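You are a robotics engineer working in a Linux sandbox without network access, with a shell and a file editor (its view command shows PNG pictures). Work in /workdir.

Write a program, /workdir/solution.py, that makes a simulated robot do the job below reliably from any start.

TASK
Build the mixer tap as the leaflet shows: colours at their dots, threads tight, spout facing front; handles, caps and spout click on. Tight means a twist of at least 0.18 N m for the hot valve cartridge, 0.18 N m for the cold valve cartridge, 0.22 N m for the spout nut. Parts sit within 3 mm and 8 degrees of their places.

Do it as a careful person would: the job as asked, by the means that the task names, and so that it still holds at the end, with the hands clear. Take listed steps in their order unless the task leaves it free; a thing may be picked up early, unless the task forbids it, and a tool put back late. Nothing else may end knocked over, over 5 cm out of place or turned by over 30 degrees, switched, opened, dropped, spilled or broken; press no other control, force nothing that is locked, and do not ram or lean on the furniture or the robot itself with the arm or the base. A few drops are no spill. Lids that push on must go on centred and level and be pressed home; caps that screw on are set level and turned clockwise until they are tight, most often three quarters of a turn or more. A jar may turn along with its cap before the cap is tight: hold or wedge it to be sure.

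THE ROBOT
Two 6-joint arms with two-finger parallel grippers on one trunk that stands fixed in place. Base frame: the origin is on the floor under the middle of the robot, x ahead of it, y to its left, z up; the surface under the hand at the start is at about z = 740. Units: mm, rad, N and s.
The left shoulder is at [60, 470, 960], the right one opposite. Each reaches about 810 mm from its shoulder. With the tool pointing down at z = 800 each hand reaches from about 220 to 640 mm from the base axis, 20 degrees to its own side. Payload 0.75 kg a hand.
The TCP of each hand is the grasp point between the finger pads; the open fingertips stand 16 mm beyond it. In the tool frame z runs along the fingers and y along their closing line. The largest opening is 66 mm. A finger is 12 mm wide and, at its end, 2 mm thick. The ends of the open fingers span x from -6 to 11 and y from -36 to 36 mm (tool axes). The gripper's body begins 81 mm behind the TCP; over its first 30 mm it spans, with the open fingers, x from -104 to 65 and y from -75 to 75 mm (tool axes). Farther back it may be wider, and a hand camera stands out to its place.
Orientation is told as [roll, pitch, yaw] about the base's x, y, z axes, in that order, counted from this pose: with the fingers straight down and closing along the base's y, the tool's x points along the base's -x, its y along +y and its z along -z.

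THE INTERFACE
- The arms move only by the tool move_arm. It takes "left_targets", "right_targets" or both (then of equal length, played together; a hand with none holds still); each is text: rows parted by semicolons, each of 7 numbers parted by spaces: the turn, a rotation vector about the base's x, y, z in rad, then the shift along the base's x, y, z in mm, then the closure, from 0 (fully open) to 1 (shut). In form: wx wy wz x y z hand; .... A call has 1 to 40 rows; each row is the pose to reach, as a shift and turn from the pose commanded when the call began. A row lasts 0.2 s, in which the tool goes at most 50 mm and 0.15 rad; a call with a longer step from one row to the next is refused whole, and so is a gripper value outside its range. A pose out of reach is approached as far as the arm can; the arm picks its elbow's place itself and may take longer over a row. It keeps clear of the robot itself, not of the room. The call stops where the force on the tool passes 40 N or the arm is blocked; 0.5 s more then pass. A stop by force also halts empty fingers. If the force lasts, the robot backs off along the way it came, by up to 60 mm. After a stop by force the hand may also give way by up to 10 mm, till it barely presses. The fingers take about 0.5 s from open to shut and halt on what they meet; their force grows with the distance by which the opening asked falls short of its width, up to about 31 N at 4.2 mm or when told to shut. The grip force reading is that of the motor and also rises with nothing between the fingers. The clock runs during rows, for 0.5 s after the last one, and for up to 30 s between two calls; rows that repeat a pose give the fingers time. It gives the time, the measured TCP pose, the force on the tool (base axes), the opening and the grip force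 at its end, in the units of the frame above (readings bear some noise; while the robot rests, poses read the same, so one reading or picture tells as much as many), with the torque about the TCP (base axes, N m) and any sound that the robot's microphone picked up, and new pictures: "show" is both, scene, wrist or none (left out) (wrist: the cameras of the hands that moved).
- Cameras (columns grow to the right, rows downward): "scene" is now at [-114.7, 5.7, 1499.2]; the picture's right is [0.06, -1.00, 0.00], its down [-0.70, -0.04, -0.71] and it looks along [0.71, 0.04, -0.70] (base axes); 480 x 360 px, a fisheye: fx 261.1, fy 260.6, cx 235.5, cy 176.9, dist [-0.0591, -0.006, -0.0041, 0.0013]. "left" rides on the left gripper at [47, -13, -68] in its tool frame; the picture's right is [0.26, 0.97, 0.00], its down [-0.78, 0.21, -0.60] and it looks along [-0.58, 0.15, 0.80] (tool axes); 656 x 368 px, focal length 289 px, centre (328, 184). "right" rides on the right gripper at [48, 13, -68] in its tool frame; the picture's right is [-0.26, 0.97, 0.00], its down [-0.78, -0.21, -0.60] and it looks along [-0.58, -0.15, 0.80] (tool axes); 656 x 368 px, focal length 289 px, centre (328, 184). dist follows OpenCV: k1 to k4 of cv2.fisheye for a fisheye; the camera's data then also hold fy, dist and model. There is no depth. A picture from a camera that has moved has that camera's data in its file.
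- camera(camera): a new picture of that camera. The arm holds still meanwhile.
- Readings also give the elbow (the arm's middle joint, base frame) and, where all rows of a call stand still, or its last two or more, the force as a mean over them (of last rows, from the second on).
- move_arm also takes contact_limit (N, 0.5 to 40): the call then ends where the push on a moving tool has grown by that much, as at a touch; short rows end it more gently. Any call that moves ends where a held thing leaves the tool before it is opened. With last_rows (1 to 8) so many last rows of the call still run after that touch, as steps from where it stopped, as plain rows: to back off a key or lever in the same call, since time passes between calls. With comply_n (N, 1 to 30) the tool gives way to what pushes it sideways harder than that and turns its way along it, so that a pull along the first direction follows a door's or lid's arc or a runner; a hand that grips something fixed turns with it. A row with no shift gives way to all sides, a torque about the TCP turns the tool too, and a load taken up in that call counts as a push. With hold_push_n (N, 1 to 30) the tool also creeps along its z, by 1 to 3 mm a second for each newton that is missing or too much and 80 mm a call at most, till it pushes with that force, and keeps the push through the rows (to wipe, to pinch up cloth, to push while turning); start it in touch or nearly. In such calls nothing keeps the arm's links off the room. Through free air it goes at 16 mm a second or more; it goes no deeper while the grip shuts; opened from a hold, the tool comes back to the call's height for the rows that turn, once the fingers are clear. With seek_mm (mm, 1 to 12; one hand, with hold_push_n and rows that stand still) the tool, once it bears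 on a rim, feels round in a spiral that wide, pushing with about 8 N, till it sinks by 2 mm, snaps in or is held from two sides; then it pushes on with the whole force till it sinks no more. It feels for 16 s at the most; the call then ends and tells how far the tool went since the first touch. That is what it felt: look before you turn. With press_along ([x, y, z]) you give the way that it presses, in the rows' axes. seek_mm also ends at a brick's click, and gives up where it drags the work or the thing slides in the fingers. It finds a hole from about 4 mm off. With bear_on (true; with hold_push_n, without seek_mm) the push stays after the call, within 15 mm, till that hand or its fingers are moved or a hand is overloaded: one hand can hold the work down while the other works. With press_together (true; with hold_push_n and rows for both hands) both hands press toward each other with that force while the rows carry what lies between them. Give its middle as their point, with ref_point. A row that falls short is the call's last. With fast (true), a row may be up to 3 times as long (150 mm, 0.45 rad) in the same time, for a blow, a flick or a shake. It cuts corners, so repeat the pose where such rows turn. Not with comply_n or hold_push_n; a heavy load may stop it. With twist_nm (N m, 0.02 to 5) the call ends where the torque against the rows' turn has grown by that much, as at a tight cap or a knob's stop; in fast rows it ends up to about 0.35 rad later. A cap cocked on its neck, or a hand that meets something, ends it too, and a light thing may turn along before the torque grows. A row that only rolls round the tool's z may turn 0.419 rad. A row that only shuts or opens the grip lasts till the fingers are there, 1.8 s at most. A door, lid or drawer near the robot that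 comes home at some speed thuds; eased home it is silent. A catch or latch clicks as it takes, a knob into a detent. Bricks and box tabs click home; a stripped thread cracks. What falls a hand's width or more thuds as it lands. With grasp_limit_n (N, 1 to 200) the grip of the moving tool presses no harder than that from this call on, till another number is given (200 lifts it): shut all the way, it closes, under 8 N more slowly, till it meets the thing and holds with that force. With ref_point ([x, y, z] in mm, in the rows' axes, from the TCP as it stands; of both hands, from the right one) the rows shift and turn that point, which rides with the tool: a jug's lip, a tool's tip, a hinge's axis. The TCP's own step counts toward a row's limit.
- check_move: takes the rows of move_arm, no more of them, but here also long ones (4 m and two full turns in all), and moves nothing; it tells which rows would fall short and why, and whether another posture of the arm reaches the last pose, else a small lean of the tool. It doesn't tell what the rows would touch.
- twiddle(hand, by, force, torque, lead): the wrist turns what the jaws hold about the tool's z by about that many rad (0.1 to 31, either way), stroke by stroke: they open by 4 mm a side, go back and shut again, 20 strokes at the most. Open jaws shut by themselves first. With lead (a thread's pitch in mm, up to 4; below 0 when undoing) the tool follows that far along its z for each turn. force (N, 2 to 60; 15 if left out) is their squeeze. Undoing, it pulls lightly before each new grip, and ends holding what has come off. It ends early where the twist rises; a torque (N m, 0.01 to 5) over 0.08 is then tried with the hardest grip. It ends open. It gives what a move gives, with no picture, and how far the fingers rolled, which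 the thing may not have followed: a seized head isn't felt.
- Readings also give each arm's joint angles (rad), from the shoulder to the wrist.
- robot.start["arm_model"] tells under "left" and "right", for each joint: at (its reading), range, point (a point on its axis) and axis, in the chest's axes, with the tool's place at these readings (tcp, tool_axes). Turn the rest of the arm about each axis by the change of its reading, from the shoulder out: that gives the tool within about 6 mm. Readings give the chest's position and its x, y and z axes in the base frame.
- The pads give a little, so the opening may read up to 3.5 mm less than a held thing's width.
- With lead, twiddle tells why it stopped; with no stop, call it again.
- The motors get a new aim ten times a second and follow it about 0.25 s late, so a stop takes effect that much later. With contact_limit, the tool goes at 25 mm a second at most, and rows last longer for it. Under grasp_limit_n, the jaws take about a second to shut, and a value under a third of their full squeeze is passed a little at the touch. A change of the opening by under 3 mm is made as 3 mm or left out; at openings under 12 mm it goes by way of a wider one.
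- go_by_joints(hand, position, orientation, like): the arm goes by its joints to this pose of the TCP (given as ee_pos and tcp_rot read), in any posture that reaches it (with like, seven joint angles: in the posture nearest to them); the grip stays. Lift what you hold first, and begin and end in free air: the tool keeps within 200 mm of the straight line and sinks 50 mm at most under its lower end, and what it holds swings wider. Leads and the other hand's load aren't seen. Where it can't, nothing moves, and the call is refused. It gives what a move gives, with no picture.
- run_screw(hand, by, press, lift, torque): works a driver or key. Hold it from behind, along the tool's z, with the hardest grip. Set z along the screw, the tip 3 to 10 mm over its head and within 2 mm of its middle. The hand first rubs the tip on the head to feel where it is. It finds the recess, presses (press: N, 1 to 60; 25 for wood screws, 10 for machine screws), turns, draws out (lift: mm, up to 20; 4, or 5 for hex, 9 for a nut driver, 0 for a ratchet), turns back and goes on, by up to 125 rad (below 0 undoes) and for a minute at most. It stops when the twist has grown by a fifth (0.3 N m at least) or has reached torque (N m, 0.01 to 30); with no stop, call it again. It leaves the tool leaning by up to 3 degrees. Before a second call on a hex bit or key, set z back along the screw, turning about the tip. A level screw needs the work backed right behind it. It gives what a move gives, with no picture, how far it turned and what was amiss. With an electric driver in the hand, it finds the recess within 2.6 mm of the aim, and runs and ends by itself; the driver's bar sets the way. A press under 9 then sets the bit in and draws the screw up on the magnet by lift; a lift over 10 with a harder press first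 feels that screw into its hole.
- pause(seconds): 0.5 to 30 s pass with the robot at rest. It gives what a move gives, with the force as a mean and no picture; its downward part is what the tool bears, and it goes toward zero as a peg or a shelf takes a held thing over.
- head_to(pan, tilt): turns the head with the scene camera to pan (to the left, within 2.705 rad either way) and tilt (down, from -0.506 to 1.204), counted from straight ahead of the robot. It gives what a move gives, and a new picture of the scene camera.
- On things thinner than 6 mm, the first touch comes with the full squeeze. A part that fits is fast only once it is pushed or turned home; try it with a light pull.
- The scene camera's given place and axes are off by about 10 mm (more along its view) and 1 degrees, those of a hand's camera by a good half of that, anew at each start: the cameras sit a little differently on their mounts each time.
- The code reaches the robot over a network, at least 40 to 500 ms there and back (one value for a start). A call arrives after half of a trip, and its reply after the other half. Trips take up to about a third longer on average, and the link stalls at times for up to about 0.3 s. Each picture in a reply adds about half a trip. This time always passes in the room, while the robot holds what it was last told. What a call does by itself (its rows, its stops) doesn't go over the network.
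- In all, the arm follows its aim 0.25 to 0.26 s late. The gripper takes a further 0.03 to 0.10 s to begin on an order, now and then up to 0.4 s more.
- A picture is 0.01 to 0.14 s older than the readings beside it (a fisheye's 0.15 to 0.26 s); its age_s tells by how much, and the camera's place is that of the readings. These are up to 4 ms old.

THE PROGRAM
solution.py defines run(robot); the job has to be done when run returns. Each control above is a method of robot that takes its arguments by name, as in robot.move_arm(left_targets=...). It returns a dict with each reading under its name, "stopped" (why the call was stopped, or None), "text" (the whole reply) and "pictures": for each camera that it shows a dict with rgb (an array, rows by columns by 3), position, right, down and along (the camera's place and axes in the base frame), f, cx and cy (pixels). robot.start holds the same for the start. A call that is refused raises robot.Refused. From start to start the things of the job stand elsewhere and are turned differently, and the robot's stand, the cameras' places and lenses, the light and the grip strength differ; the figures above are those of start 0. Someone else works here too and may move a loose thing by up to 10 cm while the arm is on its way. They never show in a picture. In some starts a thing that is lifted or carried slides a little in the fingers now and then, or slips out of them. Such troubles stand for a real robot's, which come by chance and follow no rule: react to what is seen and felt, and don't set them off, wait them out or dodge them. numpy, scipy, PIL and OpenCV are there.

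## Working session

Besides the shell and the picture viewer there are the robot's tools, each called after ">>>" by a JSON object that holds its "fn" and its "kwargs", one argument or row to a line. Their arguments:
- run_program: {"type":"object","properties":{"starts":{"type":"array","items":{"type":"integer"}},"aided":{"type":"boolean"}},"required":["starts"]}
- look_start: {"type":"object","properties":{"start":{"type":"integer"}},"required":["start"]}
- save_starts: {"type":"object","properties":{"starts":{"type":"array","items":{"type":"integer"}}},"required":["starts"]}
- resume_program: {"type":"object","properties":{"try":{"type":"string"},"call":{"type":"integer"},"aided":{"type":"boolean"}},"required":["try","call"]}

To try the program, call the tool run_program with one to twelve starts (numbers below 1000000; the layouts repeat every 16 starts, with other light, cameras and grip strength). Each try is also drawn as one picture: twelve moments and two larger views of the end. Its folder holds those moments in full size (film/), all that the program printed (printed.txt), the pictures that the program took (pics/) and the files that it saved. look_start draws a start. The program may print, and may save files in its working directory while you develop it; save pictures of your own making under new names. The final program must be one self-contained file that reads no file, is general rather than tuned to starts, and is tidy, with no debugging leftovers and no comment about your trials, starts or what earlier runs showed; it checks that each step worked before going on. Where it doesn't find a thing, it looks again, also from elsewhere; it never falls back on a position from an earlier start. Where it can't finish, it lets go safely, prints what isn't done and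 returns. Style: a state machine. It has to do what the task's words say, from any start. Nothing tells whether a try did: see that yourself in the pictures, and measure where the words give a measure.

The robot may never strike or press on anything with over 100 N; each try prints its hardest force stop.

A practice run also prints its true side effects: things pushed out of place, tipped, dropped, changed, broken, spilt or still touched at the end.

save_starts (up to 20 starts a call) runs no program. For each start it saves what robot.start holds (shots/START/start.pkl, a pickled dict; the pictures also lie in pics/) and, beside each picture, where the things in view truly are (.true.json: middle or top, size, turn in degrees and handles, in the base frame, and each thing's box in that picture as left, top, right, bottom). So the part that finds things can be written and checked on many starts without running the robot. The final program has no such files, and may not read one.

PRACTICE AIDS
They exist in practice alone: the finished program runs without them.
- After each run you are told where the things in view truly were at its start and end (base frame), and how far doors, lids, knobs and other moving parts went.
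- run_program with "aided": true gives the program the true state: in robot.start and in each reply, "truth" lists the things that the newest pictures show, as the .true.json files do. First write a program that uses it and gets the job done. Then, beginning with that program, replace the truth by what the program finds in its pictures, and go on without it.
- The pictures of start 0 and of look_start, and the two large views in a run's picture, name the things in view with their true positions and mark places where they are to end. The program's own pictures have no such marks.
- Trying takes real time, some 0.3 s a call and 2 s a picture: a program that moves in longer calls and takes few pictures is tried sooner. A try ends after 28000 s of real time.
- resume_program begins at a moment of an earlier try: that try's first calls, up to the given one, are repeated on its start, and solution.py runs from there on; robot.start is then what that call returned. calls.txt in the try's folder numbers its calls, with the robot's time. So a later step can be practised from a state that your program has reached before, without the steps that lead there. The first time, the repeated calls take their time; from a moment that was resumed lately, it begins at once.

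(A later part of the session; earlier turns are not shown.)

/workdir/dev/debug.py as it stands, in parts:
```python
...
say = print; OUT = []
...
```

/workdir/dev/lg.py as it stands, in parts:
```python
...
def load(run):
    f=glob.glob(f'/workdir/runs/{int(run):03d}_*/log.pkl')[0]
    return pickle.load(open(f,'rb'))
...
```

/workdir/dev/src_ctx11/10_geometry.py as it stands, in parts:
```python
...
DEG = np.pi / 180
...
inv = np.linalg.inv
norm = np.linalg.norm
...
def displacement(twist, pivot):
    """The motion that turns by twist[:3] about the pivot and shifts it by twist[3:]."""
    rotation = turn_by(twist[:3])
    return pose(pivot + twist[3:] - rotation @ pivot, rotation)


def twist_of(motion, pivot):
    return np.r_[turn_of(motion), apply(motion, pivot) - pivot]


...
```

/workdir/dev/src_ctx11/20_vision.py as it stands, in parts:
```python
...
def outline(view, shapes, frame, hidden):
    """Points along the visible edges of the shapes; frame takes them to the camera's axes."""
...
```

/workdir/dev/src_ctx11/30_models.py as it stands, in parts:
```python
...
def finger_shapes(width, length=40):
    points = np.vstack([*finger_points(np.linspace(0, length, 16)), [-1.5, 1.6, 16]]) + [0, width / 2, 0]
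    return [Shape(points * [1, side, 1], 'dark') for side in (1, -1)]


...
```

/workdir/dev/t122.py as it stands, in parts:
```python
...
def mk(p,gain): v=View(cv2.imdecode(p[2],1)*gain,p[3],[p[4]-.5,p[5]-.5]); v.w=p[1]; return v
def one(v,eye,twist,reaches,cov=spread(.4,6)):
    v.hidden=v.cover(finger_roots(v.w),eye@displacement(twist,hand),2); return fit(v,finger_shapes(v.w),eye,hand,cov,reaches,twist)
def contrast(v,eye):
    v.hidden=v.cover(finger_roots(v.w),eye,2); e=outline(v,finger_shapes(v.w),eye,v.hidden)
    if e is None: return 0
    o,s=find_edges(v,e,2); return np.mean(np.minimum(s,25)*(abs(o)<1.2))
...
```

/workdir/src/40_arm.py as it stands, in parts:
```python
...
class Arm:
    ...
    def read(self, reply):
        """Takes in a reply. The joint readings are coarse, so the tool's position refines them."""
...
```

```bash
cd /workdir; cat src/70_job.py
```

```text
# ---------------------------------------------------------------- the job

# Heights of a part's foot: where it is clear of the tap, where it must be in line, where it rests, where it is home.
Step = namedtuple('Step', 'name y clear entry rest home')
SCREWED = {'red cartridge': .18, 'blue cartridge': .18, 'nut': .22}
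CLICKED = ('handle', 'cap', 'spout')
THREAD_TURN = 18.7
ATTEMPTS = 15


def leaflet_steps(hot):
    ports = {'red': hot, 'blue': -hot}.items()
    return [*(Step('seal', y, 49.4, 49.4, 49.7, 46.2) for _, y in ports),
            *(Step(colour + ' cartridge', y, 53.2, 49.4, 43.3, 38.3) for colour, y in ports),
            Step('gland ring', 0, 60.2, 60.2, 57.5, 57.8),
            Step('nut', 0, 63.3, 63.3, 53.8, 47.8),
            *(Step('shroud', y, 99.6, 63.5, 41.5, 41.5) for _, y in ports),
            *(Step(colour + ' handle', y, 99.6, 99.6, 87.5, 86) for colour, y in ports),
            *(Step(colour + ' cap', y, 115.5, 115.5, 112, 110) for colour, y in ports),
            Step('spout', 0, 68.5, 68.5, 44.5, 43)]


State = Enum('State', 'BEGIN SURVEY CHOOSE FETCH TUG CARRY INSERT RELEASE LAY_DOWN SCREW NUDGE INSPECT RECOVER FINISH END')


class Job:
    """The state machine. Each state is a method that does its work and names the next state."""

    def __init__(self, robot):
        self.robot = robot
        self.arms = [Arm(robot, 'left'), Arm(robot, 'right')]
        self.bench = None
        self.steps = leaflet_steps(PORT)
        self.arm = self.move = self.held = self.gripped = self.origin = None
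        self.start_step()

    def start_step(self):
        self.shunned, self.setbacks, self.fixes, self.misses, self.daring = [], 0, 0, 0, 0
        self.placed, self.turned, self.fast = None, 0.0, False

    def run(self, state=State.BEGIN):
        while state != State.END:
            try:
                state = getattr(self, state.name.lower())()
            except (Setback, self.robot.Refused) as setback:
                print(f'{state.name}: {setback}')
                self.setbacks += 1
                state = State.END if state == State.FINISH else State.FINISH if self.setbacks > 2 * ATTEMPTS else State.RECOVER

    # ------------------------------------------------------------ the states

    def begin(self):
        for arm in self.arms:
            arm.anchor(arm.joints_for(park_pose(arm)))
        self.bench = Bench(*self.overview())
        self.steps = leaflet_steps(self.bench.hot)
        for arm in self.arms:
            self.calibrate(arm)
        self.scout(self.bench.named('stand')[0].middle, 0)
        return State.SURVEY

    def survey(self):
        """Finds the parts that are missing: the head camera gives clues, and the hand cameras follow them up."""
        self.use(None)
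        bench, overview = self.bench, self.overview()
        bench.review(*overview)
        shaded = [apply(bench.body.place, [x, y, 0]) for x in (-90, 90) for y in (-130, 0, 130)]
        for swing in 0, 45, -45:
            known = len(bench.things)
            for spot in sorted(bench.clues(*overview) + shaded * bool(swing), key=lambda spot: -spot[1]):
                if bench.missing() and all(norm((thing.middle - spot)[:2]) > 30 for thing in bench.things[known:]):
                    self.scout(spot, (swing + wrap(23 * self.setbacks, 60)) * DEG)
        if not [thing for thing in bench.loose() if thing.name == self.step.name]:
            bench.dropped.update(bench.missing())
            raise Setback(f'the {self.step.name} was not found')
        return State.CHOOSE

    def choose(self):
        """Plans the next move: of a part that the growing tap would shut in, or else of the step's own part."""
        self.move = self.rescue()
        parts = [thing for thing in self.bench.loose() if thing.name == self.step.name]
        parts = [part for part in parts if norm((part.middle - self.seat(0)[:3, 3])[:2]) < 30] or parts
        if not self.move.arm and not parts:
            return State.SURVEY
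        if not self.move.arm:
            self.move = self.best_move(parts, self.step, direct=parts[0].on_table or parts[0].name not in RINGS)
        if not self.move.arm and self.setbacks:
            self.daring = min(1 + self.setbacks, 6)
            self.move = cheapest([self.planner(part).tug(part) for part in parts if part.on_table], Move())
        if not self.move.arm:
            self.bench.forget([part.middle for part in parts], 100)
            raise Setback(f'neither hand can get the {self.step.name} to its place')
        return State.FETCH

    def fetch(self):
        arm, part, pick = self.move.arm, self.move.thing, self.move.pick
        self.use(arm)
        arm.opening = self.planner(part).opening(pick, part)
        self.travel(self.approach(pick))
        view, believed, planned = arm.look(), part.place, self.planner(part).crowding(arm, pick, part)
        self.see_fixtures(view)
        self.misses += 1
        if not self.see_part(view, part):
            if part.on_table or self.misses > 2 and not self.fast:
                self.bench.things.remove(part)
            raise Setback(f'the {part.name} is not where it was')
        shift = twist_of(part.place @ inv(believed), part.middle)
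        pick = part.place @ inv(believed) @ pick
        crowded = self.planner(part).crowding(arm, pick, part) > planned + 2.5
        if norm(shift[3:]) > 6 or norm(shift[:3]) > 12 * DEG or crowded:
            if self.misses > 6:
                raise Setback(f'the views of the {part.name} disagree')
            return State.CHOOSE
        arm.come(pick, apply(inv(pick), part.middle))
        if self.move.target is None:
            return State.TUG
        arm.close(part.kind.grip)
        self.gripped, arm.snapped = Thing(part.name, inv(arm.tool) @ part.place), False
        self.gripped.place[1, 3] -= self.gripped.middle[1]
        self.held, self.origin, self.daring, self.misses = self.gripped, part.place, 0, 0
        self.bench.things.remove(part)
        if self.fast or part.name == 'spout' and upright(part.place):
            tilt = np.r_[np.cross(part.place[:3, 2], UP), 0, 0, 0]
            arm.draw(displacement(tilt, apply(part.place, 15 * UP)) @ arm.tool, self.tip, 32)
        self.placed, self.fast = None, False
        arm.glide(raised(arm.tool, 25))
        return State.CARRY if self.move.fits else State.LAY_DOWN

    def tug(self):
        """Pulls a part that no hand can take as it lies a little way into the open, to be looked for anew."""
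        arm, part = self.arm, self.move.thing
        self.bench.things.remove(part)
        self.bench.dropped.add(part.name)
        self.setbacks += 1
        arm.set_fingers(0, grasp_limit_n=10)
        arm.come(self.move.put @ inv(self.move.pick) @ arm.tool, apply(inv(arm.tool), part.middle), 2)
        return State.RECOVER

    def carry(self):
        self.travel(peering(self.arm, self.aim(self.step.clear + 22)))
        view = self.arm.look()
        self.see_held(view)
        if not self.see_body(view):
            raise Setback("the tap's body was not seen")
        return State.INSERT

    def insert(self):
        arm, step = self.arm, self.step
        hover = step.entry + 2.5 + 2 * norm(self.move.put[:2, 2])
        if norm(turn_of(arm.tool @ inv(self.aim(0)))) > 10 * DEG:
            self.travel(self.aim(step.clear + 22))
        arm.come(self.aim(hover + 4), self.tip, 1)
        view = arm.look()
        self.see_held(view)
        self.see_body(view, reach=0)
        arm.sink(self.aim(hover + 3), self.tip)
        arm.settle(self.aim(hover), self.tip, .5)
        if arm.sink(self.aim(step.rest), self.tip) > max(3.5, (step.entry - step.rest) / 2):
            raise Setback(f'the {step.name} does not go in')
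        if step.name.endswith(CLICKED):
            arm.press(self.tip, 33)
            if not arm.snapped:
                raise Setback(f'the {step.name} does not click')
        return State.RELEASE

    def release(self):
        self.placed, self.turned, self.fast = self.move.thing, 0.0, self.step.name.endswith(CLICKED)
        self.let_go(self.seat(self.step.rest if self.step.name in SCREWED else self.step.home))
        return State.INSPECT

    def lay_down(self):
        arm, target = self.arm, self.move.target
        self.travel(seated(self.held, raised(target, 50), self.move.put))
        self.see_held(arm.look())
        tool = seated(self.held, target, self.move.put)
        tool = raised(tool, max(0, TABLE + 1 - apply(tool, fingers(arm.width))[:, 2].min()))
        arm.come(raised(tool, 8), self.held.middle, 1.5)
        arm.sink(tool, self.held.middle)
        self.let_go(target)
        self.setbacks += 1
        if self.setbacks >= ATTEMPTS:
            return State.FINISH
        if self.move.thing.name in self.bench.dropped:
            self.bench.things.remove(self.move.thing)
            return State.SURVEY
        return State.CHOOSE

    def screw(self):
        part, step = self.placed, self.step
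        _, arm, lean, turns = self.planner(part).stroke(part)
        if not arm:
            raise Setback(f'neither hand can turn the {part.name}')
        self.use(arm)
        arm.opening = part.kind.opening
        self.travel(self.approach(grasp(part.kind, part.place, turns[0], lean)))
        self.see_body(arm.look())
        firm = 0
        while firm < 3:
            if self.turned > 2 * THREAD_TURN:
                raise Setback(f'the {part.name} does not get tight')
            start = grasp(part.kind, part.place, turns[0], lean)
            point = apply(inv(start), part.middle)
            arm.come(raised(start, 1), point, 1.2)
            arm.close(part.kind.grip if self.turned < 1.5 * THREAD_TURN else part.kind.grip._replace(force=200))
            low, last = arm.miss(start, point)[2], 0
            for last in range(2, len(turns), 2):
                self.turned += 2 * NOTCH
                part.place = self.seat(np.interp(self.turned, [0, THREAD_TURN], [step.rest, step.home]))
                tools = [raised(grasp(part.kind, part.place, turn, lean), low) for turn in turns[last - 1:last + 1]]
                arm.bear(tools, point, 3 if self.turned < 7 else 0, 1)
                if self.turned > .85 * THREAD_TURN:
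                    margin = np.interp(self.turned - THREAD_TURN, [5, 12], [.14, .06])
                    slipping = norm(arm.miss(tools[-1], point)[:2]) > 5
                    firm += (arm.twist > SCREWED[part.name] + margin) + 2 * slipping
                if firm >= 3:
                    break
            arm.set_fingers(part.kind.opening)
            if firm < 3:
                arm.follow([arm.joints_for(raised(grasp(part.kind, part.place, turn, lean), 8))
                            for turn in turns[last::-1]])
        part.place, self.fast = self.seat(step.home), True
        arm.glide(self.approach(arm.tool))
        return State.INSPECT

    def nudge(self):
        """Centres a ring that hangs on its collar, by a light pinch that takes in the round seat under it."""
        ring, seat = self.placed, Thing(self.step.name, self.seat(self.step.home - 4))
        _, arm, _, tool, *_ = self.planner(ring).pinch(seat, ring.middle - seat.middle)
        if not arm:
            raise Setback(f'neither hand can centre the {ring.name}')
        self.use(arm)
        arm.opening = ring.kind.opening + 4
        self.travel(self.approach(tool))
        self.see_body(arm.look())
        arm.come(tool, apply(inv(tool), seat.middle))
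        arm.set_fingers(0, grasp_limit_n=6)
        arm.set_fingers(ring.kind.opening + 4)
        ring.place = self.seat(self.step.home)
        arm.glide(self.approach(arm.tool))
        return State.INSPECT

    def inspect(self):
        """Checks that the part sits where it was put."""
        part = self.placed
        error = self.measure(part)
        if error is None and not self.fast:
            self.placed = None
            self.bench.things.remove(part)
            self.bench.dropped.add(part.name)
            raise Setback(f'the {part.name} is not on the tap')
        if error is not None:
            aside, above, found = norm(error[3:5]), error[5], displacement(error, part.middle) @ part.place
            amiss = max(aside, 2 * above) > 1.1 + self.fixes / 5 if part.name in RINGS else max(aside, abs(above)) > 3
            if (amiss or norm(error[:2]) > 6 * DEG) and not self.fast:
                part.place, self.fixes = found, self.fixes + 1
                if part.name in RINGS and aside < 5 and self.fixes % 3:
                    return State.NUDGE
                self.placed = None
                raise Setback(f'the {part.name} does not sit on the tap')
            if abs(error[2]) > 4 * DEG and self.fixes < 3:
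                part.place, self.fixes = found, self.fixes + 1
                return State.CHOOSE
        if part.name in SCREWED and not self.fast:
            return State.SCREW
        part.fitted = True
        self.steps.pop(0)
        self.start_step()
        return State.CHOOSE if self.steps else State.FINISH

    def recover(self):
        """Gets the hand free, and takes up the step again."""
        arm = self.arm
        if not self.bench or not all(arm.calibrated for arm in self.arms):
            return State.BEGIN if self.setbacks < 3 else State.FINISH
        if self.move and self.move.arm:
            self.shunned.append(self.move.put if self.held else self.move.pick)
        if self.held and (self.fast or arm.snapped and self.step.name.endswith(CLICKED)):
            self.release()
        if self.held and not arm.holds(self.held.kind.grip):
            self.bench.dropped.add(self.held.name)
            self.held = None
        if arm:
            if not self.held and arm.width > 1:
                arm.set_fingers(max(arm.opening, min(arm.width + 14, OPENING)))
            if arm.tool[2, 3] < TABLE + 200:
                arm.glide(raised(arm.tool if self.held else self.approach(arm.tool), 45))
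            for each in self.arms if arm.adrift else ():
                each.anchor(each.q)
        if self.held:
            self.misses += 1
            if self.move.fits and self.misses < 4:
                return State.CARRY
            self.move = self.move._replace(put=self.move.pick, target=self.origin, fits=False)
            return State.LAY_DOWN
        return State.FINISH if self.setbacks >= ATTEMPTS else State.INSPECT if self.placed else State.SURVEY

    def finish(self):
        for step in self.steps:
            print(f'Not done: the {step.name}')
        if self.held:
            self.arm.glide(seated(self.held, self.origin, self.move.pick))
            self.let_go(self.origin)
        self.use(None)
        return State.END

    # ------------------------------------------------------------ planning

    def best_move(self, parts, step, direct=True):
        """The cheapest move of one of some parts. Where there is none, the hand may come nearer to things."""
        for spacing, self.daring in (10, 0), (4, 0), (4, 2), (4, 4):
            move = cheapest([self.planner(part).move(part, self.seat(step.rest, step), self.bench.free_spots(part),
                                                     spacing, direct) for part in parts], Move())
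            if move.arm and (spacing < 10 or move.cost < 6 + RELAY_COST * (not move.fits)):
                break
        return move

    def rescue(self):
        """A move that brings a part forward which would be hard to get at when its turn comes, if there is one."""
        for part in self.bench.loose():
            turn = max(index * (step.name == part.name) for index, step in enumerate(self.steps))
            if part.handy or not turn:
                continue
            self.daring = 0
            now, later = self.planner(part), self.planner(part)
            later.things = [thing for thing in now.things if thing.name not in [step.name for step in self.steps[:turn]]]
            later.things += [Thing(step.name, self.seat(step.home, step)) for step in self.steps[:turn]]
            cost = later.ease(part)
            part.handy = cost < RELAY_COST + 1
            if not part.handy and now.ease(part) + RELAY_COST <= cost:
                move = self.best_move([part], self.steps[turn], direct=False)
                if move.arm:
                    return move
        return Move()

    # ------------------------------------------------------------ moving

    @property
    def step(self):
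        return self.steps[0]

    def seat(self, height, step=None):
        return self.bench.body.place @ pose([0, (step or self.step).y, height])

    @property
    def tip(self):
        """The point of the held part that has to find its way: its foot, or the hole in a shroud's top."""
        return apply(self.held.place, UP * (38 if self.held.name == 'shroud' else 0))

    def aim(self, height):
        """The tool pose that has the held part's foot at a height over its seat."""
        return seated(self.held, self.seat(height), self.move.put)

    def planner(self, but=None):
        uncharted = [] if all(arm.calibrated for arm in self.arms) else [Thing('uncharted', pose([500, 0, TABLE]))]
        return Planner([thing for thing in self.bench.things if thing is not but] + uncharted,
                       self.arms, self.shunned, self.daring)

    def use(self, arm):
        """Lets one arm work, with the other one out of its way."""
        if self.arm and self.arm is not arm:
            self.travel(park_pose(self.arm))
        self.arm = arm

    def approach(self, tool):
        starts = [self.planner().approach(self.arm, tool, self.arm.opening, room) for room in (14, 9, 4)]
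        return next((start for start in starts if start is not None), raised(tool, 40))

    def travel(self, goal):
        load = apply(self.held.place, self.held.kind.corners) if self.held else NO_LOAD
        self.arm.follow(self.planner().way(self.arm, goal, load))

    def let_go(self, place):
        arm, part = self.arm, self.move.thing
        arm.relax()
        arm.set_fingers(part.kind.opening)
        part.place, self.held = place, None
        self.bench.things.append(part)
        arm.glide(self.approach(arm.tool))

    # ------------------------------------------------------------ looking

    def overview(self):
        return plan_view(self.robot.head_to(pan=0, tilt=.9)['pictures']['scene'])

    def visit(self, arms, target, distance, swing):
        """Takes a picture of a place from about that distance."""
        for farther in 1, 1.15, 1.3, 1.5:
            choices = {arm: self.planner().vantage(arm, target, distance * farther, swing) for arm in arms}
            arm = min(arms, key=lambda arm: choices[arm].cost - 1.5 * (arm is self.arm))
            if choices[arm].tool is not None:
                self.use(arm)
                arm.opening = OPENING
                self.travel(choices[arm].tool)
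                return arm.look()
        raise Setback('no hand can look at a place')

    def calibrate(self, arm):
        """Learns the camera's colours, its mount and the arm's errors from views of the tap's body."""
        body, fingers_seen = self.bench.body, False
        for swing in np.array([0, 35, -35, 15, -15]) * DEG:
            view = self.visit([arm], body.middle, 330, swing)
            arm.gain = arm.gain * table_gain(view.rgb[self.bench.bare(view, arm.camera)])
            fingers_seen = fingers_seen or arm.find_own_fingers(arm.look())
            if fingers_seen and self.see_body(arm.look(), reach=70, turns=np.arange(-9, 10, 3) * DEG):
                break
        else:
            raise Setback(f'the {arm.side} camera did not find its fingers and the body')
        arm.calibrated = True
        for swing in np.array([45, -45]) * DEG:
            self.see_body(self.visit([arm], body.middle, 250, swing), reach=20)

    def scout(self, spot, swing):
        view = self.visit(self.arms, spot, 190 if self.bench.dropped else 230, swing)
        self.see_fixtures(view)
        self.bench.discover(view, self.arm.camera)

    def masked(self, view, but):
        """The view without the pixels in which other things, or what is held, may hide a thing."""
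        view, camera = copy.copy(view), self.arm.camera
        others = [thing for thing in self.bench.things if thing is not but and
                  (but is self.bench.body or norm(apply(camera, thing.middle)) < norm(apply(camera, but.middle)))]
        shells = [shape for thing in others if thing is not self.bench.body for shape in thing.shells()]
        view.hidden = view.hidden | view.cover(shells, camera, 3)
        if self.held:
            view.hidden |= view.cover(self.held.shells(), self.arm.eye, 5)
        return view

    def see_body(self, view, **search):
        body = self.bench.body
        return self.arm.sight(self.masked(view, body), body.shapes(self.arm.camera), body.middle, **search) is not None

    def see_fixtures(self, view):
        self.see_body(view)
        for thing in self.bench.things:
            if thing.name in ('block', 'stand') and view.shows(apply(self.arm.camera, thing.middle)):
                self.see_part(view, thing)
        in_stand = self.bench.named('stand')[0].place @ SPOUT_IN_STAND
        for spout in self.bench.named('spout'):
            if upright(spout.place) and norm(spout.place - in_stand) < 40:
                spout.place = in_stand

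    def see_part(self, view, part):
        """Finds a thing near its believed place and corrects that. Tells whether it was found."""
        shift = self.arm.sight(self.masked(view, part), part.shapes(self.arm.camera), part.middle, leeway(part, 5), 24,
                               .4 if part.name in self.bench.dropped else .5, spins=spins(part))
        if shift is not None:
            part.place = shift @ part.place
        return shift is not None

    def measure(self, part):
        """The twist that takes a part on the tap from its believed place to its true one, or None if it is not seen."""
        spin = np.r_[UP * (part.kind.symmetry != ROUND) * 10 * DEG, 0, 0, 0]
        expected = spread([2, 2, .01], 2) + np.outer(spin, spin) + 4 * slides(part).T @ slides(part)
        starts = [*spins(part), *3 * slides(part), *7 * slides(part)]
        weights, twists = [], []
        for swing in np.array([50, -50, 0, 90, -90]) * DEG:
            view = self.visit([self.arm] if self.arm else self.arms, part.middle, 170, swing)
            camera = self.arm.camera if self.see_body(view) else None
            if camera is not None:
                match = locate(self.masked(view, part), part.shapes(camera, True), camera, part.middle, expected, 12,
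                               spins=starts)
                if match.share > .6 and match.count > 15:
                    weights.append(inv(uncertainty(match, camera, part.middle, part.kind.extent) + spread(0, .2)))
                    twists.append(weights[-1] @ match.twist)
            if len(weights) == 2:
                return np.linalg.solve(sum(weights), sum(twists))
        return None

    def see_held(self, view):
        """Corrects the held part's place in the hand."""
        part, eye = self.gripped, self.arm.eye
        if not self.arm.holds(part.kind.grip):
            raise Setback(f'the {part.name} has left the fingers')
        spin = np.r_[part.place[:3, 2] * (part.kind.symmetry != ROUND) * 8 * DEG, 0, 0, 0]
        tall = part.name == 'spout'
        expected = spread([.4, 3 if tall else 1.5, .4], [1.2, .4, 1.2]) + np.outer(spin, spin)
        shapes = moved(part.shapes(eye, True), np.diag([1, part.kind.grip.squash, 1, 1]))
        axis, starts = part.place[:3, 2], [twist_of(self.held.place @ inv(part.place), part.middle), *spins(part)]
        starts += [np.r_[([0, tip, 0] + turn * axis) * DEG, -drop * axis]
                   for tip in range(-12, 13, 4) for turn in range(-14, 15, 7) for drop in range(0, 22, 7) if tall]
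        match = locate(view, shapes, eye, part.middle, 9 * expected, 30, spins=starts, enough=.7 if tall else .85)
        if match.share > .55:
            noise = uncertainty(match, eye, part.middle, part.kind.extent)
            if match.twist @ np.linalg.solve(expected + noise, match.twist) > 12:
                expected = 20 * expected
            twist = expected @ np.linalg.solve(expected + noise, match.twist)
            self.held = Thing(part.name, displacement(twist, part.middle) @ part.place)


def park_pose(arm):
    return pose([170, 690 * arm.sign, 1080], attitude(1.1 * arm.sign, 0))


def run(robot):
    Job(robot).run()
```

```bash
cd /workdir; cat > dev/t123.py <<'E'
exec(open('/workdir/dev/t122.py').read().split("if __name__")[0])
D=pickle.load(open(f'/tmp/fing{sys.argv[1]}.pkl','rb'))
for s in D:
    if not (('start128' in s['run'] and s['side']=='left') or ('start91' in s['run'] and s['side']=='left')): continue
    say(s['run'],s['side'],'true',s['true'][3:].round(1),(s['true'][:3]/DEG).round(1),[p[:2] for p in s['first']],[p[:2] for p in s['later']])
    v=mk(s['first'][1],s['gain']); eye=s['given']
    twists=[np.r_[0,0,0,sh] for sh in product((0,9,-9),repeat=3)]+[s['true']]
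    for reaches in (40,30,25,20,15,10),(6,4,3,2,2),(3,2,2):
        M=[one(v,eye,t,reaches) for t in twists]; twists=[m.twist for m in M]
    for m in M: say((m.twist-s['true'])[3:].round(1),round(m.share,2),round(m.count),round(contrast(v,eye@displacement(m.twist,hand)),1))
    img=np.uint8(v.rgb.clip(0,255)).copy()
    for t,c in ((s['true'],(0,255,0)),(twist_of(inv(s['given'])@s['eye'],hand),(255,0,0))):
        e=outline(v,finger_shapes(v.w),eye@displacement(t,hand),v.hidden)
        for p in e.pixels: img[int(round(p[1])),int(round(p[0]))]=c
    cv2.imwrite(f'/workdir/pics/f{sys.argv[1]}.png',cv2.resize(img[:,:,::-1],None,fx=2,fy=2,interpolation=cv2.INTER_NEAREST))
E
python3 dev/t123.py 0; python3 dev/t123.py 1; grep -n "def finger" -A14 src/30_models.py
```

```text
062_start91 left true [-3.7  7.5 13. ] [-0.7  0.4  2.6] [(5, 65.9), (6, 65.9), (8, 65.9), (9, 65.9)] [(306, 40.1), (417, 39.5), (562, 36.5), (1281, 54.0), (1746, 46.4), (2073, 46.9), (12, 65.9), (18, 65.9), (27, 65.9), (33, 65.9)]
[ 3.6 -0.2 -3.5] 0.3 21 4.5
[ 1.2 -1.   1.1] 0.28 18 5.2
[ 3.1 -0.4 -2.5] 0.25 18 4.1
[  9.4   1.7 -17.6] 0.91 88 21.9
[  9.4   1.7 -17.6] 0.91 88 21.9
[  9.4   1.7 -17.6] 0.91 88 21.9
[  0.2 -18.7 -14.3] 0.29 30 6.9
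[ -1.9 -17.7  -7.5] 0.27 24 6.3
[  8.5 -20.7 -39. ] 0.27 49 6.3
[  9.4   1.7 -17.6] 0.91 88 21.9
[ 7.4 -9.7 -3.7] 0.14 11 3.5
[  9.4   1.7 -17.6] 0.91 88 21.9
[  9.4   1.7 -17.6] 0.91 88 21.9
[  9.4   1.7 -17.6] 0.91 88 21.9
[  9.4   1.7 -17.6] 0.91 88 21.9
[ 12.1 -14.6 -15.6] 0.16 17 3.5
[ 17.1 -14.1  -9.5] 0.11 11 2.3
[ 8.3 -8.4 -6.9] 0.15 12 3.1
[-13.3  -4.1  -3.9] 0.33 26 7.2
[ 0.6 -1.2  2.4] 0.25 15 4.5
[-13.2  -4.1  -4.1] 0.36 29 7.3
[ -1.9  -1.2 -19.8] 0.25 28 6.1
[ -5.8  -2.2 -14.4] 0.27 26 6.1
[  5.    0.4 -41.5] 0.41 78 9.6
[ -0.9  -1.  -14.4] 0.26 24 5.9
[ 5.8  0.8 -9.8] 0.48 37 8.0
[-20.6  -6.1  -1. ] 0.32 25 6.5
[  9.4   1.7 -17.6] 0.91 88 21.9
071_start91 left true [ 5.4  9.4 -4.9] [-0.  -0.2  0.1] [(5, 65.9), (6, 65.9), (7, 65.9), (9, 65.9)] [(42, 40.1), (65, 39.0), (93, 35.7), (119, 35.9), (229, 35.9), (237, 35.9), (26, 65.9), (34, 65.9), (42, 40.1), (89, 65.5)]
[-7.9 -2.  17.5] 0.36 24 5.7
[-8.4 -2.9 18.9] 0.23 15 5.3
[-0.  -0.  -0.1] 0.92 89 22.3
[-0.  -0.  -0.1] 0.92 89 22.3
[-0.  -0.  -0.1] 0.92 89 22.3
[-0.  -0.  -0.1] 0.92 89 22.3
[ -9.5 -20.3   3.7] 0.31 34 6.7
[-3.5 -0.9  7.8] 0.46 37 8.0
[ -1.1 -22.5 -21.1] 0.26 47 6.1
[-0.  -0.  -0.1] 0.92 89 22.3
[  2.5 -11.6  12.9] 0.09 7 1.8
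[-0.  -0.  -0.1] 0.92 89 22.3
[-0.  -0.  -0.1] 0.92 89 22.3
[-0.  -0.  -0.1] 0.92 89 22.3
[-0.  -0.  -0.1] 0.92 89 22.3
[  2.6 -16.3   2. ] 0.12 13 2.9
[  7.7 -16.    8.1] 0.12 11 2.1
[-4.2 -4.7 17.2] 0.22 15 4.5
[-21.4  -5.5  22. ] 0.34 23 6.5
[-8.5 -2.9 19.1] 0.3 18 4.6
[-24.4  -6.4   7.4] 0.38 34 7.8
[-12.4  -3.2   2.3] 0.33 33 6.7
[-10.5  -2.7   1.9] 0.26 25 6.1
[ -4.2  -1.2 -22.8] 0.4 74 9.2
[-6.1 -1.5  7.8] 0.34 30 6.3
[-3.7 -0.9  8.1] 0.47 37 8.5
[ -7.3 -22.7  -4.5] 0.34 49 7.8
[-0.  -0.  -0.1] 0.92 89 22.3
078_start128 left true [-9.5  3.7  8.2] [ 0.5 -0.1 -0.1] [(5, 65.9), (6, 65.9), (7, 65.9), (9, 65.9)] [(46, 40.0), (69, 39.9), (93, 39.6), (117, 39.5), (140, 39.5), (164, 39.3), (26, 65.9), (34, 65.9), (56, 65.9), (93, 39.6)]
[-0. -0.  0.] 0.84 65 20.6
[-0. -0.  0.] 0.84 65 20.6
[-0. -0.  0.] 0.84 65 20.6
[  8.    2.2 -15.6] 0.41 45 9.5
[-1.3  1.5  3.6] 0.68 48 16.2
[-0. -0.  0.] 0.85 72 20.6
[ 4.3 -3.8 -8.4] 0.48 46 11.7
[-0. -0.  0.] 0.84 65 20.6
[ 2.1 -2.7 -6.2] 0.84 76 17.6
[ 21.  -16.8  -1.3] 0.07 6 1.4
[ 20.9 -16.8  -1.2] 0.06 5 1.4
[ 12.8   3.5 -18.4] 0.21 25 4.6
[ 14.    3.8 -13. ] 0.2 20 4.4
[21.9  6.7 -0.5] 0.07 5 1.3
[ 16.5   4.5 -21.7] 0.23 28 5.0
[ 23.3 -15.1  -1.2] 0.12 11 2.6
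[ 21.6 -16.1  -0.6] 0.06 5 1.2
[  6.5  -5.8 -12.9] 0.45 48 11.2
[-0. -0.  0.] 0.84 65 20.6
[-0. -0.  0.] 0.84 65 20.6
[-0. -0.  0.] 0.84 65 20.6
[-1.3  1.5  3.6] 0.68 48 16.3
[-1.3  1.5  3.6] 0.68 48 16.3
[-0. -0.  0.] 0.84 65 20.6
[-0. -0.  0.] 0.84 65 20.6
[-0. -0.  0.] 0.84 65 20.6
[-0. -0.  0.] 0.84 65 20.6
[-0. -0.  0.] 0.84 65 20.6
142:def finger_points(lengths):
143-    """The corners of a finger's three-cornered sections, that far back from its tip."""
144-    tip = np.array([[-1.5, 0, 16], [8.4, 0, 16], [8.4, 1.6, 16]])
145-    taper = np.array([[-.349, .0925, -1], [.2025, .0925, -1], [.2025, .435, -1]])
146-    return tip + np.multiply.outer(lengths, taper)
147-
148-
149:def finger_shapes(width, length=40):
150-    points = np.vstack([*finger_points(np.linspace(0, length, 16)), [-1.5, 1.6, 16]]) + [0, width / 2, 0]
151-    return [Shape(points * [1, side, 1], 'dark') for side in (1, -1)]
152-
153-
154:def finger_roots(width):
155-    return [prism('dark', rectangle(-18, 22, side * (width / 2 - 1), side * (width / 2 + 25)), -24, -20)
156-            for side in (1, -1)]
157-
158-
159-def crate(*spans):
160-    """Points on the faces of a box."""
161-    grid = np.stack(np.meshgrid(*(np.linspace(a, b, 2 + abs(b - a) // 17) for a, b in spans)), -1).reshape(-1, 3)
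162-    return grid[((grid == grid.min(0)) | (grid == grid.max(0))).any(1)]
163-
164-
165:def finger_bulk():
166-    """Points on the four-sided wedge that a finger needs room for."""
167-    lengths = np.r_[0:24:4, 24:98:9]
168-    sections = finger_points(lengths)
169-    corners = sections[:, 0] + sections[:, 2] - sections[:, 1] + np.outer(lengths.clip(0, 16), [-.07, .07, 0])
170-    sections = np.concatenate([sections, corners[:, None]], 1)
171-    return np.vstack([*sections, *(sections + np.roll(sections, 1, 1)) / 2])
172-
173-
174-FINGER = finger_bulk()
175-HOUSING = np.vstack([crate((-32, 32), (-75, 75), (-111, -81)), crate((36, 66), (-32, 32), (-105, -55)),
176-                     crate((-104, -36), (-22, 22), (-150, -95)),
177-                     *(circle(42, z, count=12) for z in range(-130, -231, -20))])
178-
179-
180:def fingers(opening):
181-    finger = FINGER + [0, opening / 2, 0]
182-    return np.vstack([finger, finger * [1, -1, 1]])
183-
184-
185-def pad_point(axes, depth):
186-    """The middle of the finger pad where it is that far above its lowest corner, in the tool's frame."""
187-    rim = finger_points([0, 20])[[0, 0, 1, 1, 0], [0, 1, 1, 0, 0]] * [1, 0, 1]
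188-    height = rim @ axes[2]
189-    height -= height[:2].min() + depth
190-    cuts = np.flatnonzero(np.diff(height > 0))
191-    return np.mean([rim[k] + (rim[k + 1] - rim[k]) * height[k] / (height[k] - height[k + 1]) for k in cuts], 0)
192-
193-
194-class Thing:
```

View /workdir/pics/f1.png

```text
The path /workdir/pics/f1.png does not exist. Please provide a valid path.
```

View /workdir/pics/f0.png

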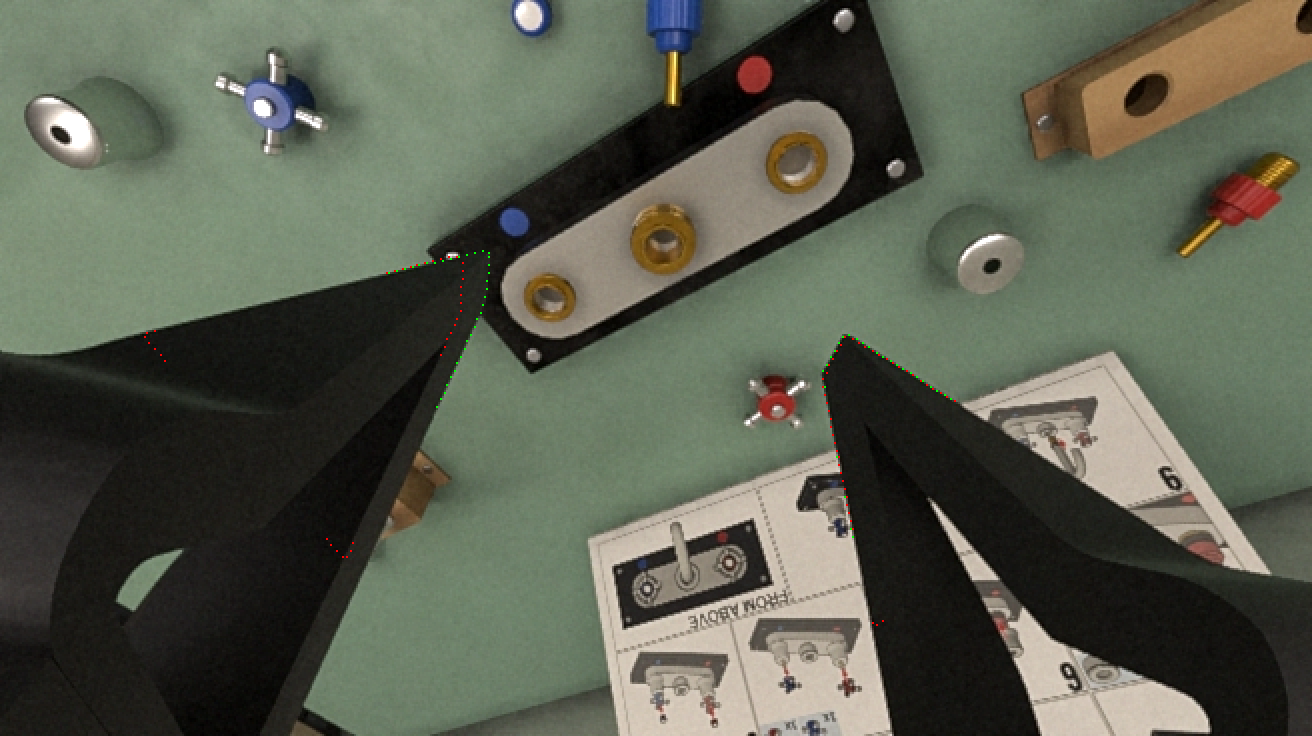

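```bash
cd /workdir; cat > dev/t124.py <<'E'
exec(open('/workdir/dev/t122.py').read().split("if __name__")[0])
D=pickle.load(open(f'/tmp/fing{sys.argv[1]}.pkl','rb'))
R=[]
def multi(v,eye):
    twists=[np.r_[0,0,0,sh] for sh in product((0,9,-9),repeat=3)]
    for reaches in (40,30,25,20,15,10),(6,4,3,2,2),(3,2,2):
        M=[one(v,eye,t,reaches) for t in twists]; twists=[m.twist for m in M]
    F=[m for m in M if m.share>.8 and m.count>50]
    return max(F,key=lambda m:m.share) if F else None
for s in D[-45:]:
    ms=[multi(mk(s['first'][k],s['gain']),s['given']) for k in (1,3)]
    if None in ms: say(s['run'],s['side'],'none',[m is None for m in ms],flush=True); continue
    d=ms[0].twist-ms[1].twist; R.append([norm(d[3:]),norm(d[:3])/DEG,ms[0].share,ms[1].share])
    if norm(d[3:])>.6: say(s['run'],s['side'],d[3:].round(1),(d[:3]/DEG).round(2),[(round(m.share,2),(m.twist-s['true'])[3:].round(1)) for m in ms],flush=True)
say(np.percentile(R,[0,5,50,90,99],axis=0).round(2))
E
nproc; time (timeout 500 python3 dev/t124.py 0 > /tmp/o0 & timeout 500 python3 dev/t124.py 1 > /tmp/o1; wait); cat /tmp/o0 /tmp/o1
```

```text
2
071_start100 right none [True, True]
078_start120 left none [False, True]
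[[0.01 0.02 0.81 0.85]
 [0.02 0.03 0.82 0.88]
 [0.04 0.06 0.91 0.96]
 [0.11 0.13 0.99 1.  ]
 [0.15 0.19 1.   1.  ]]
077_start111 left none [True, False]
078_start121 left none [False, True]
[[0.01 0.03 0.82 0.81]
 [0.02 0.04 0.83 0.85]
 [0.04 0.08 0.89 0.95]
 [0.09 0.15 0.99 1.  ]
 [0.16 0.21 1.   1.  ]]
real	1m40.456s
user	3m13.279s
sys	0m0.907s
```

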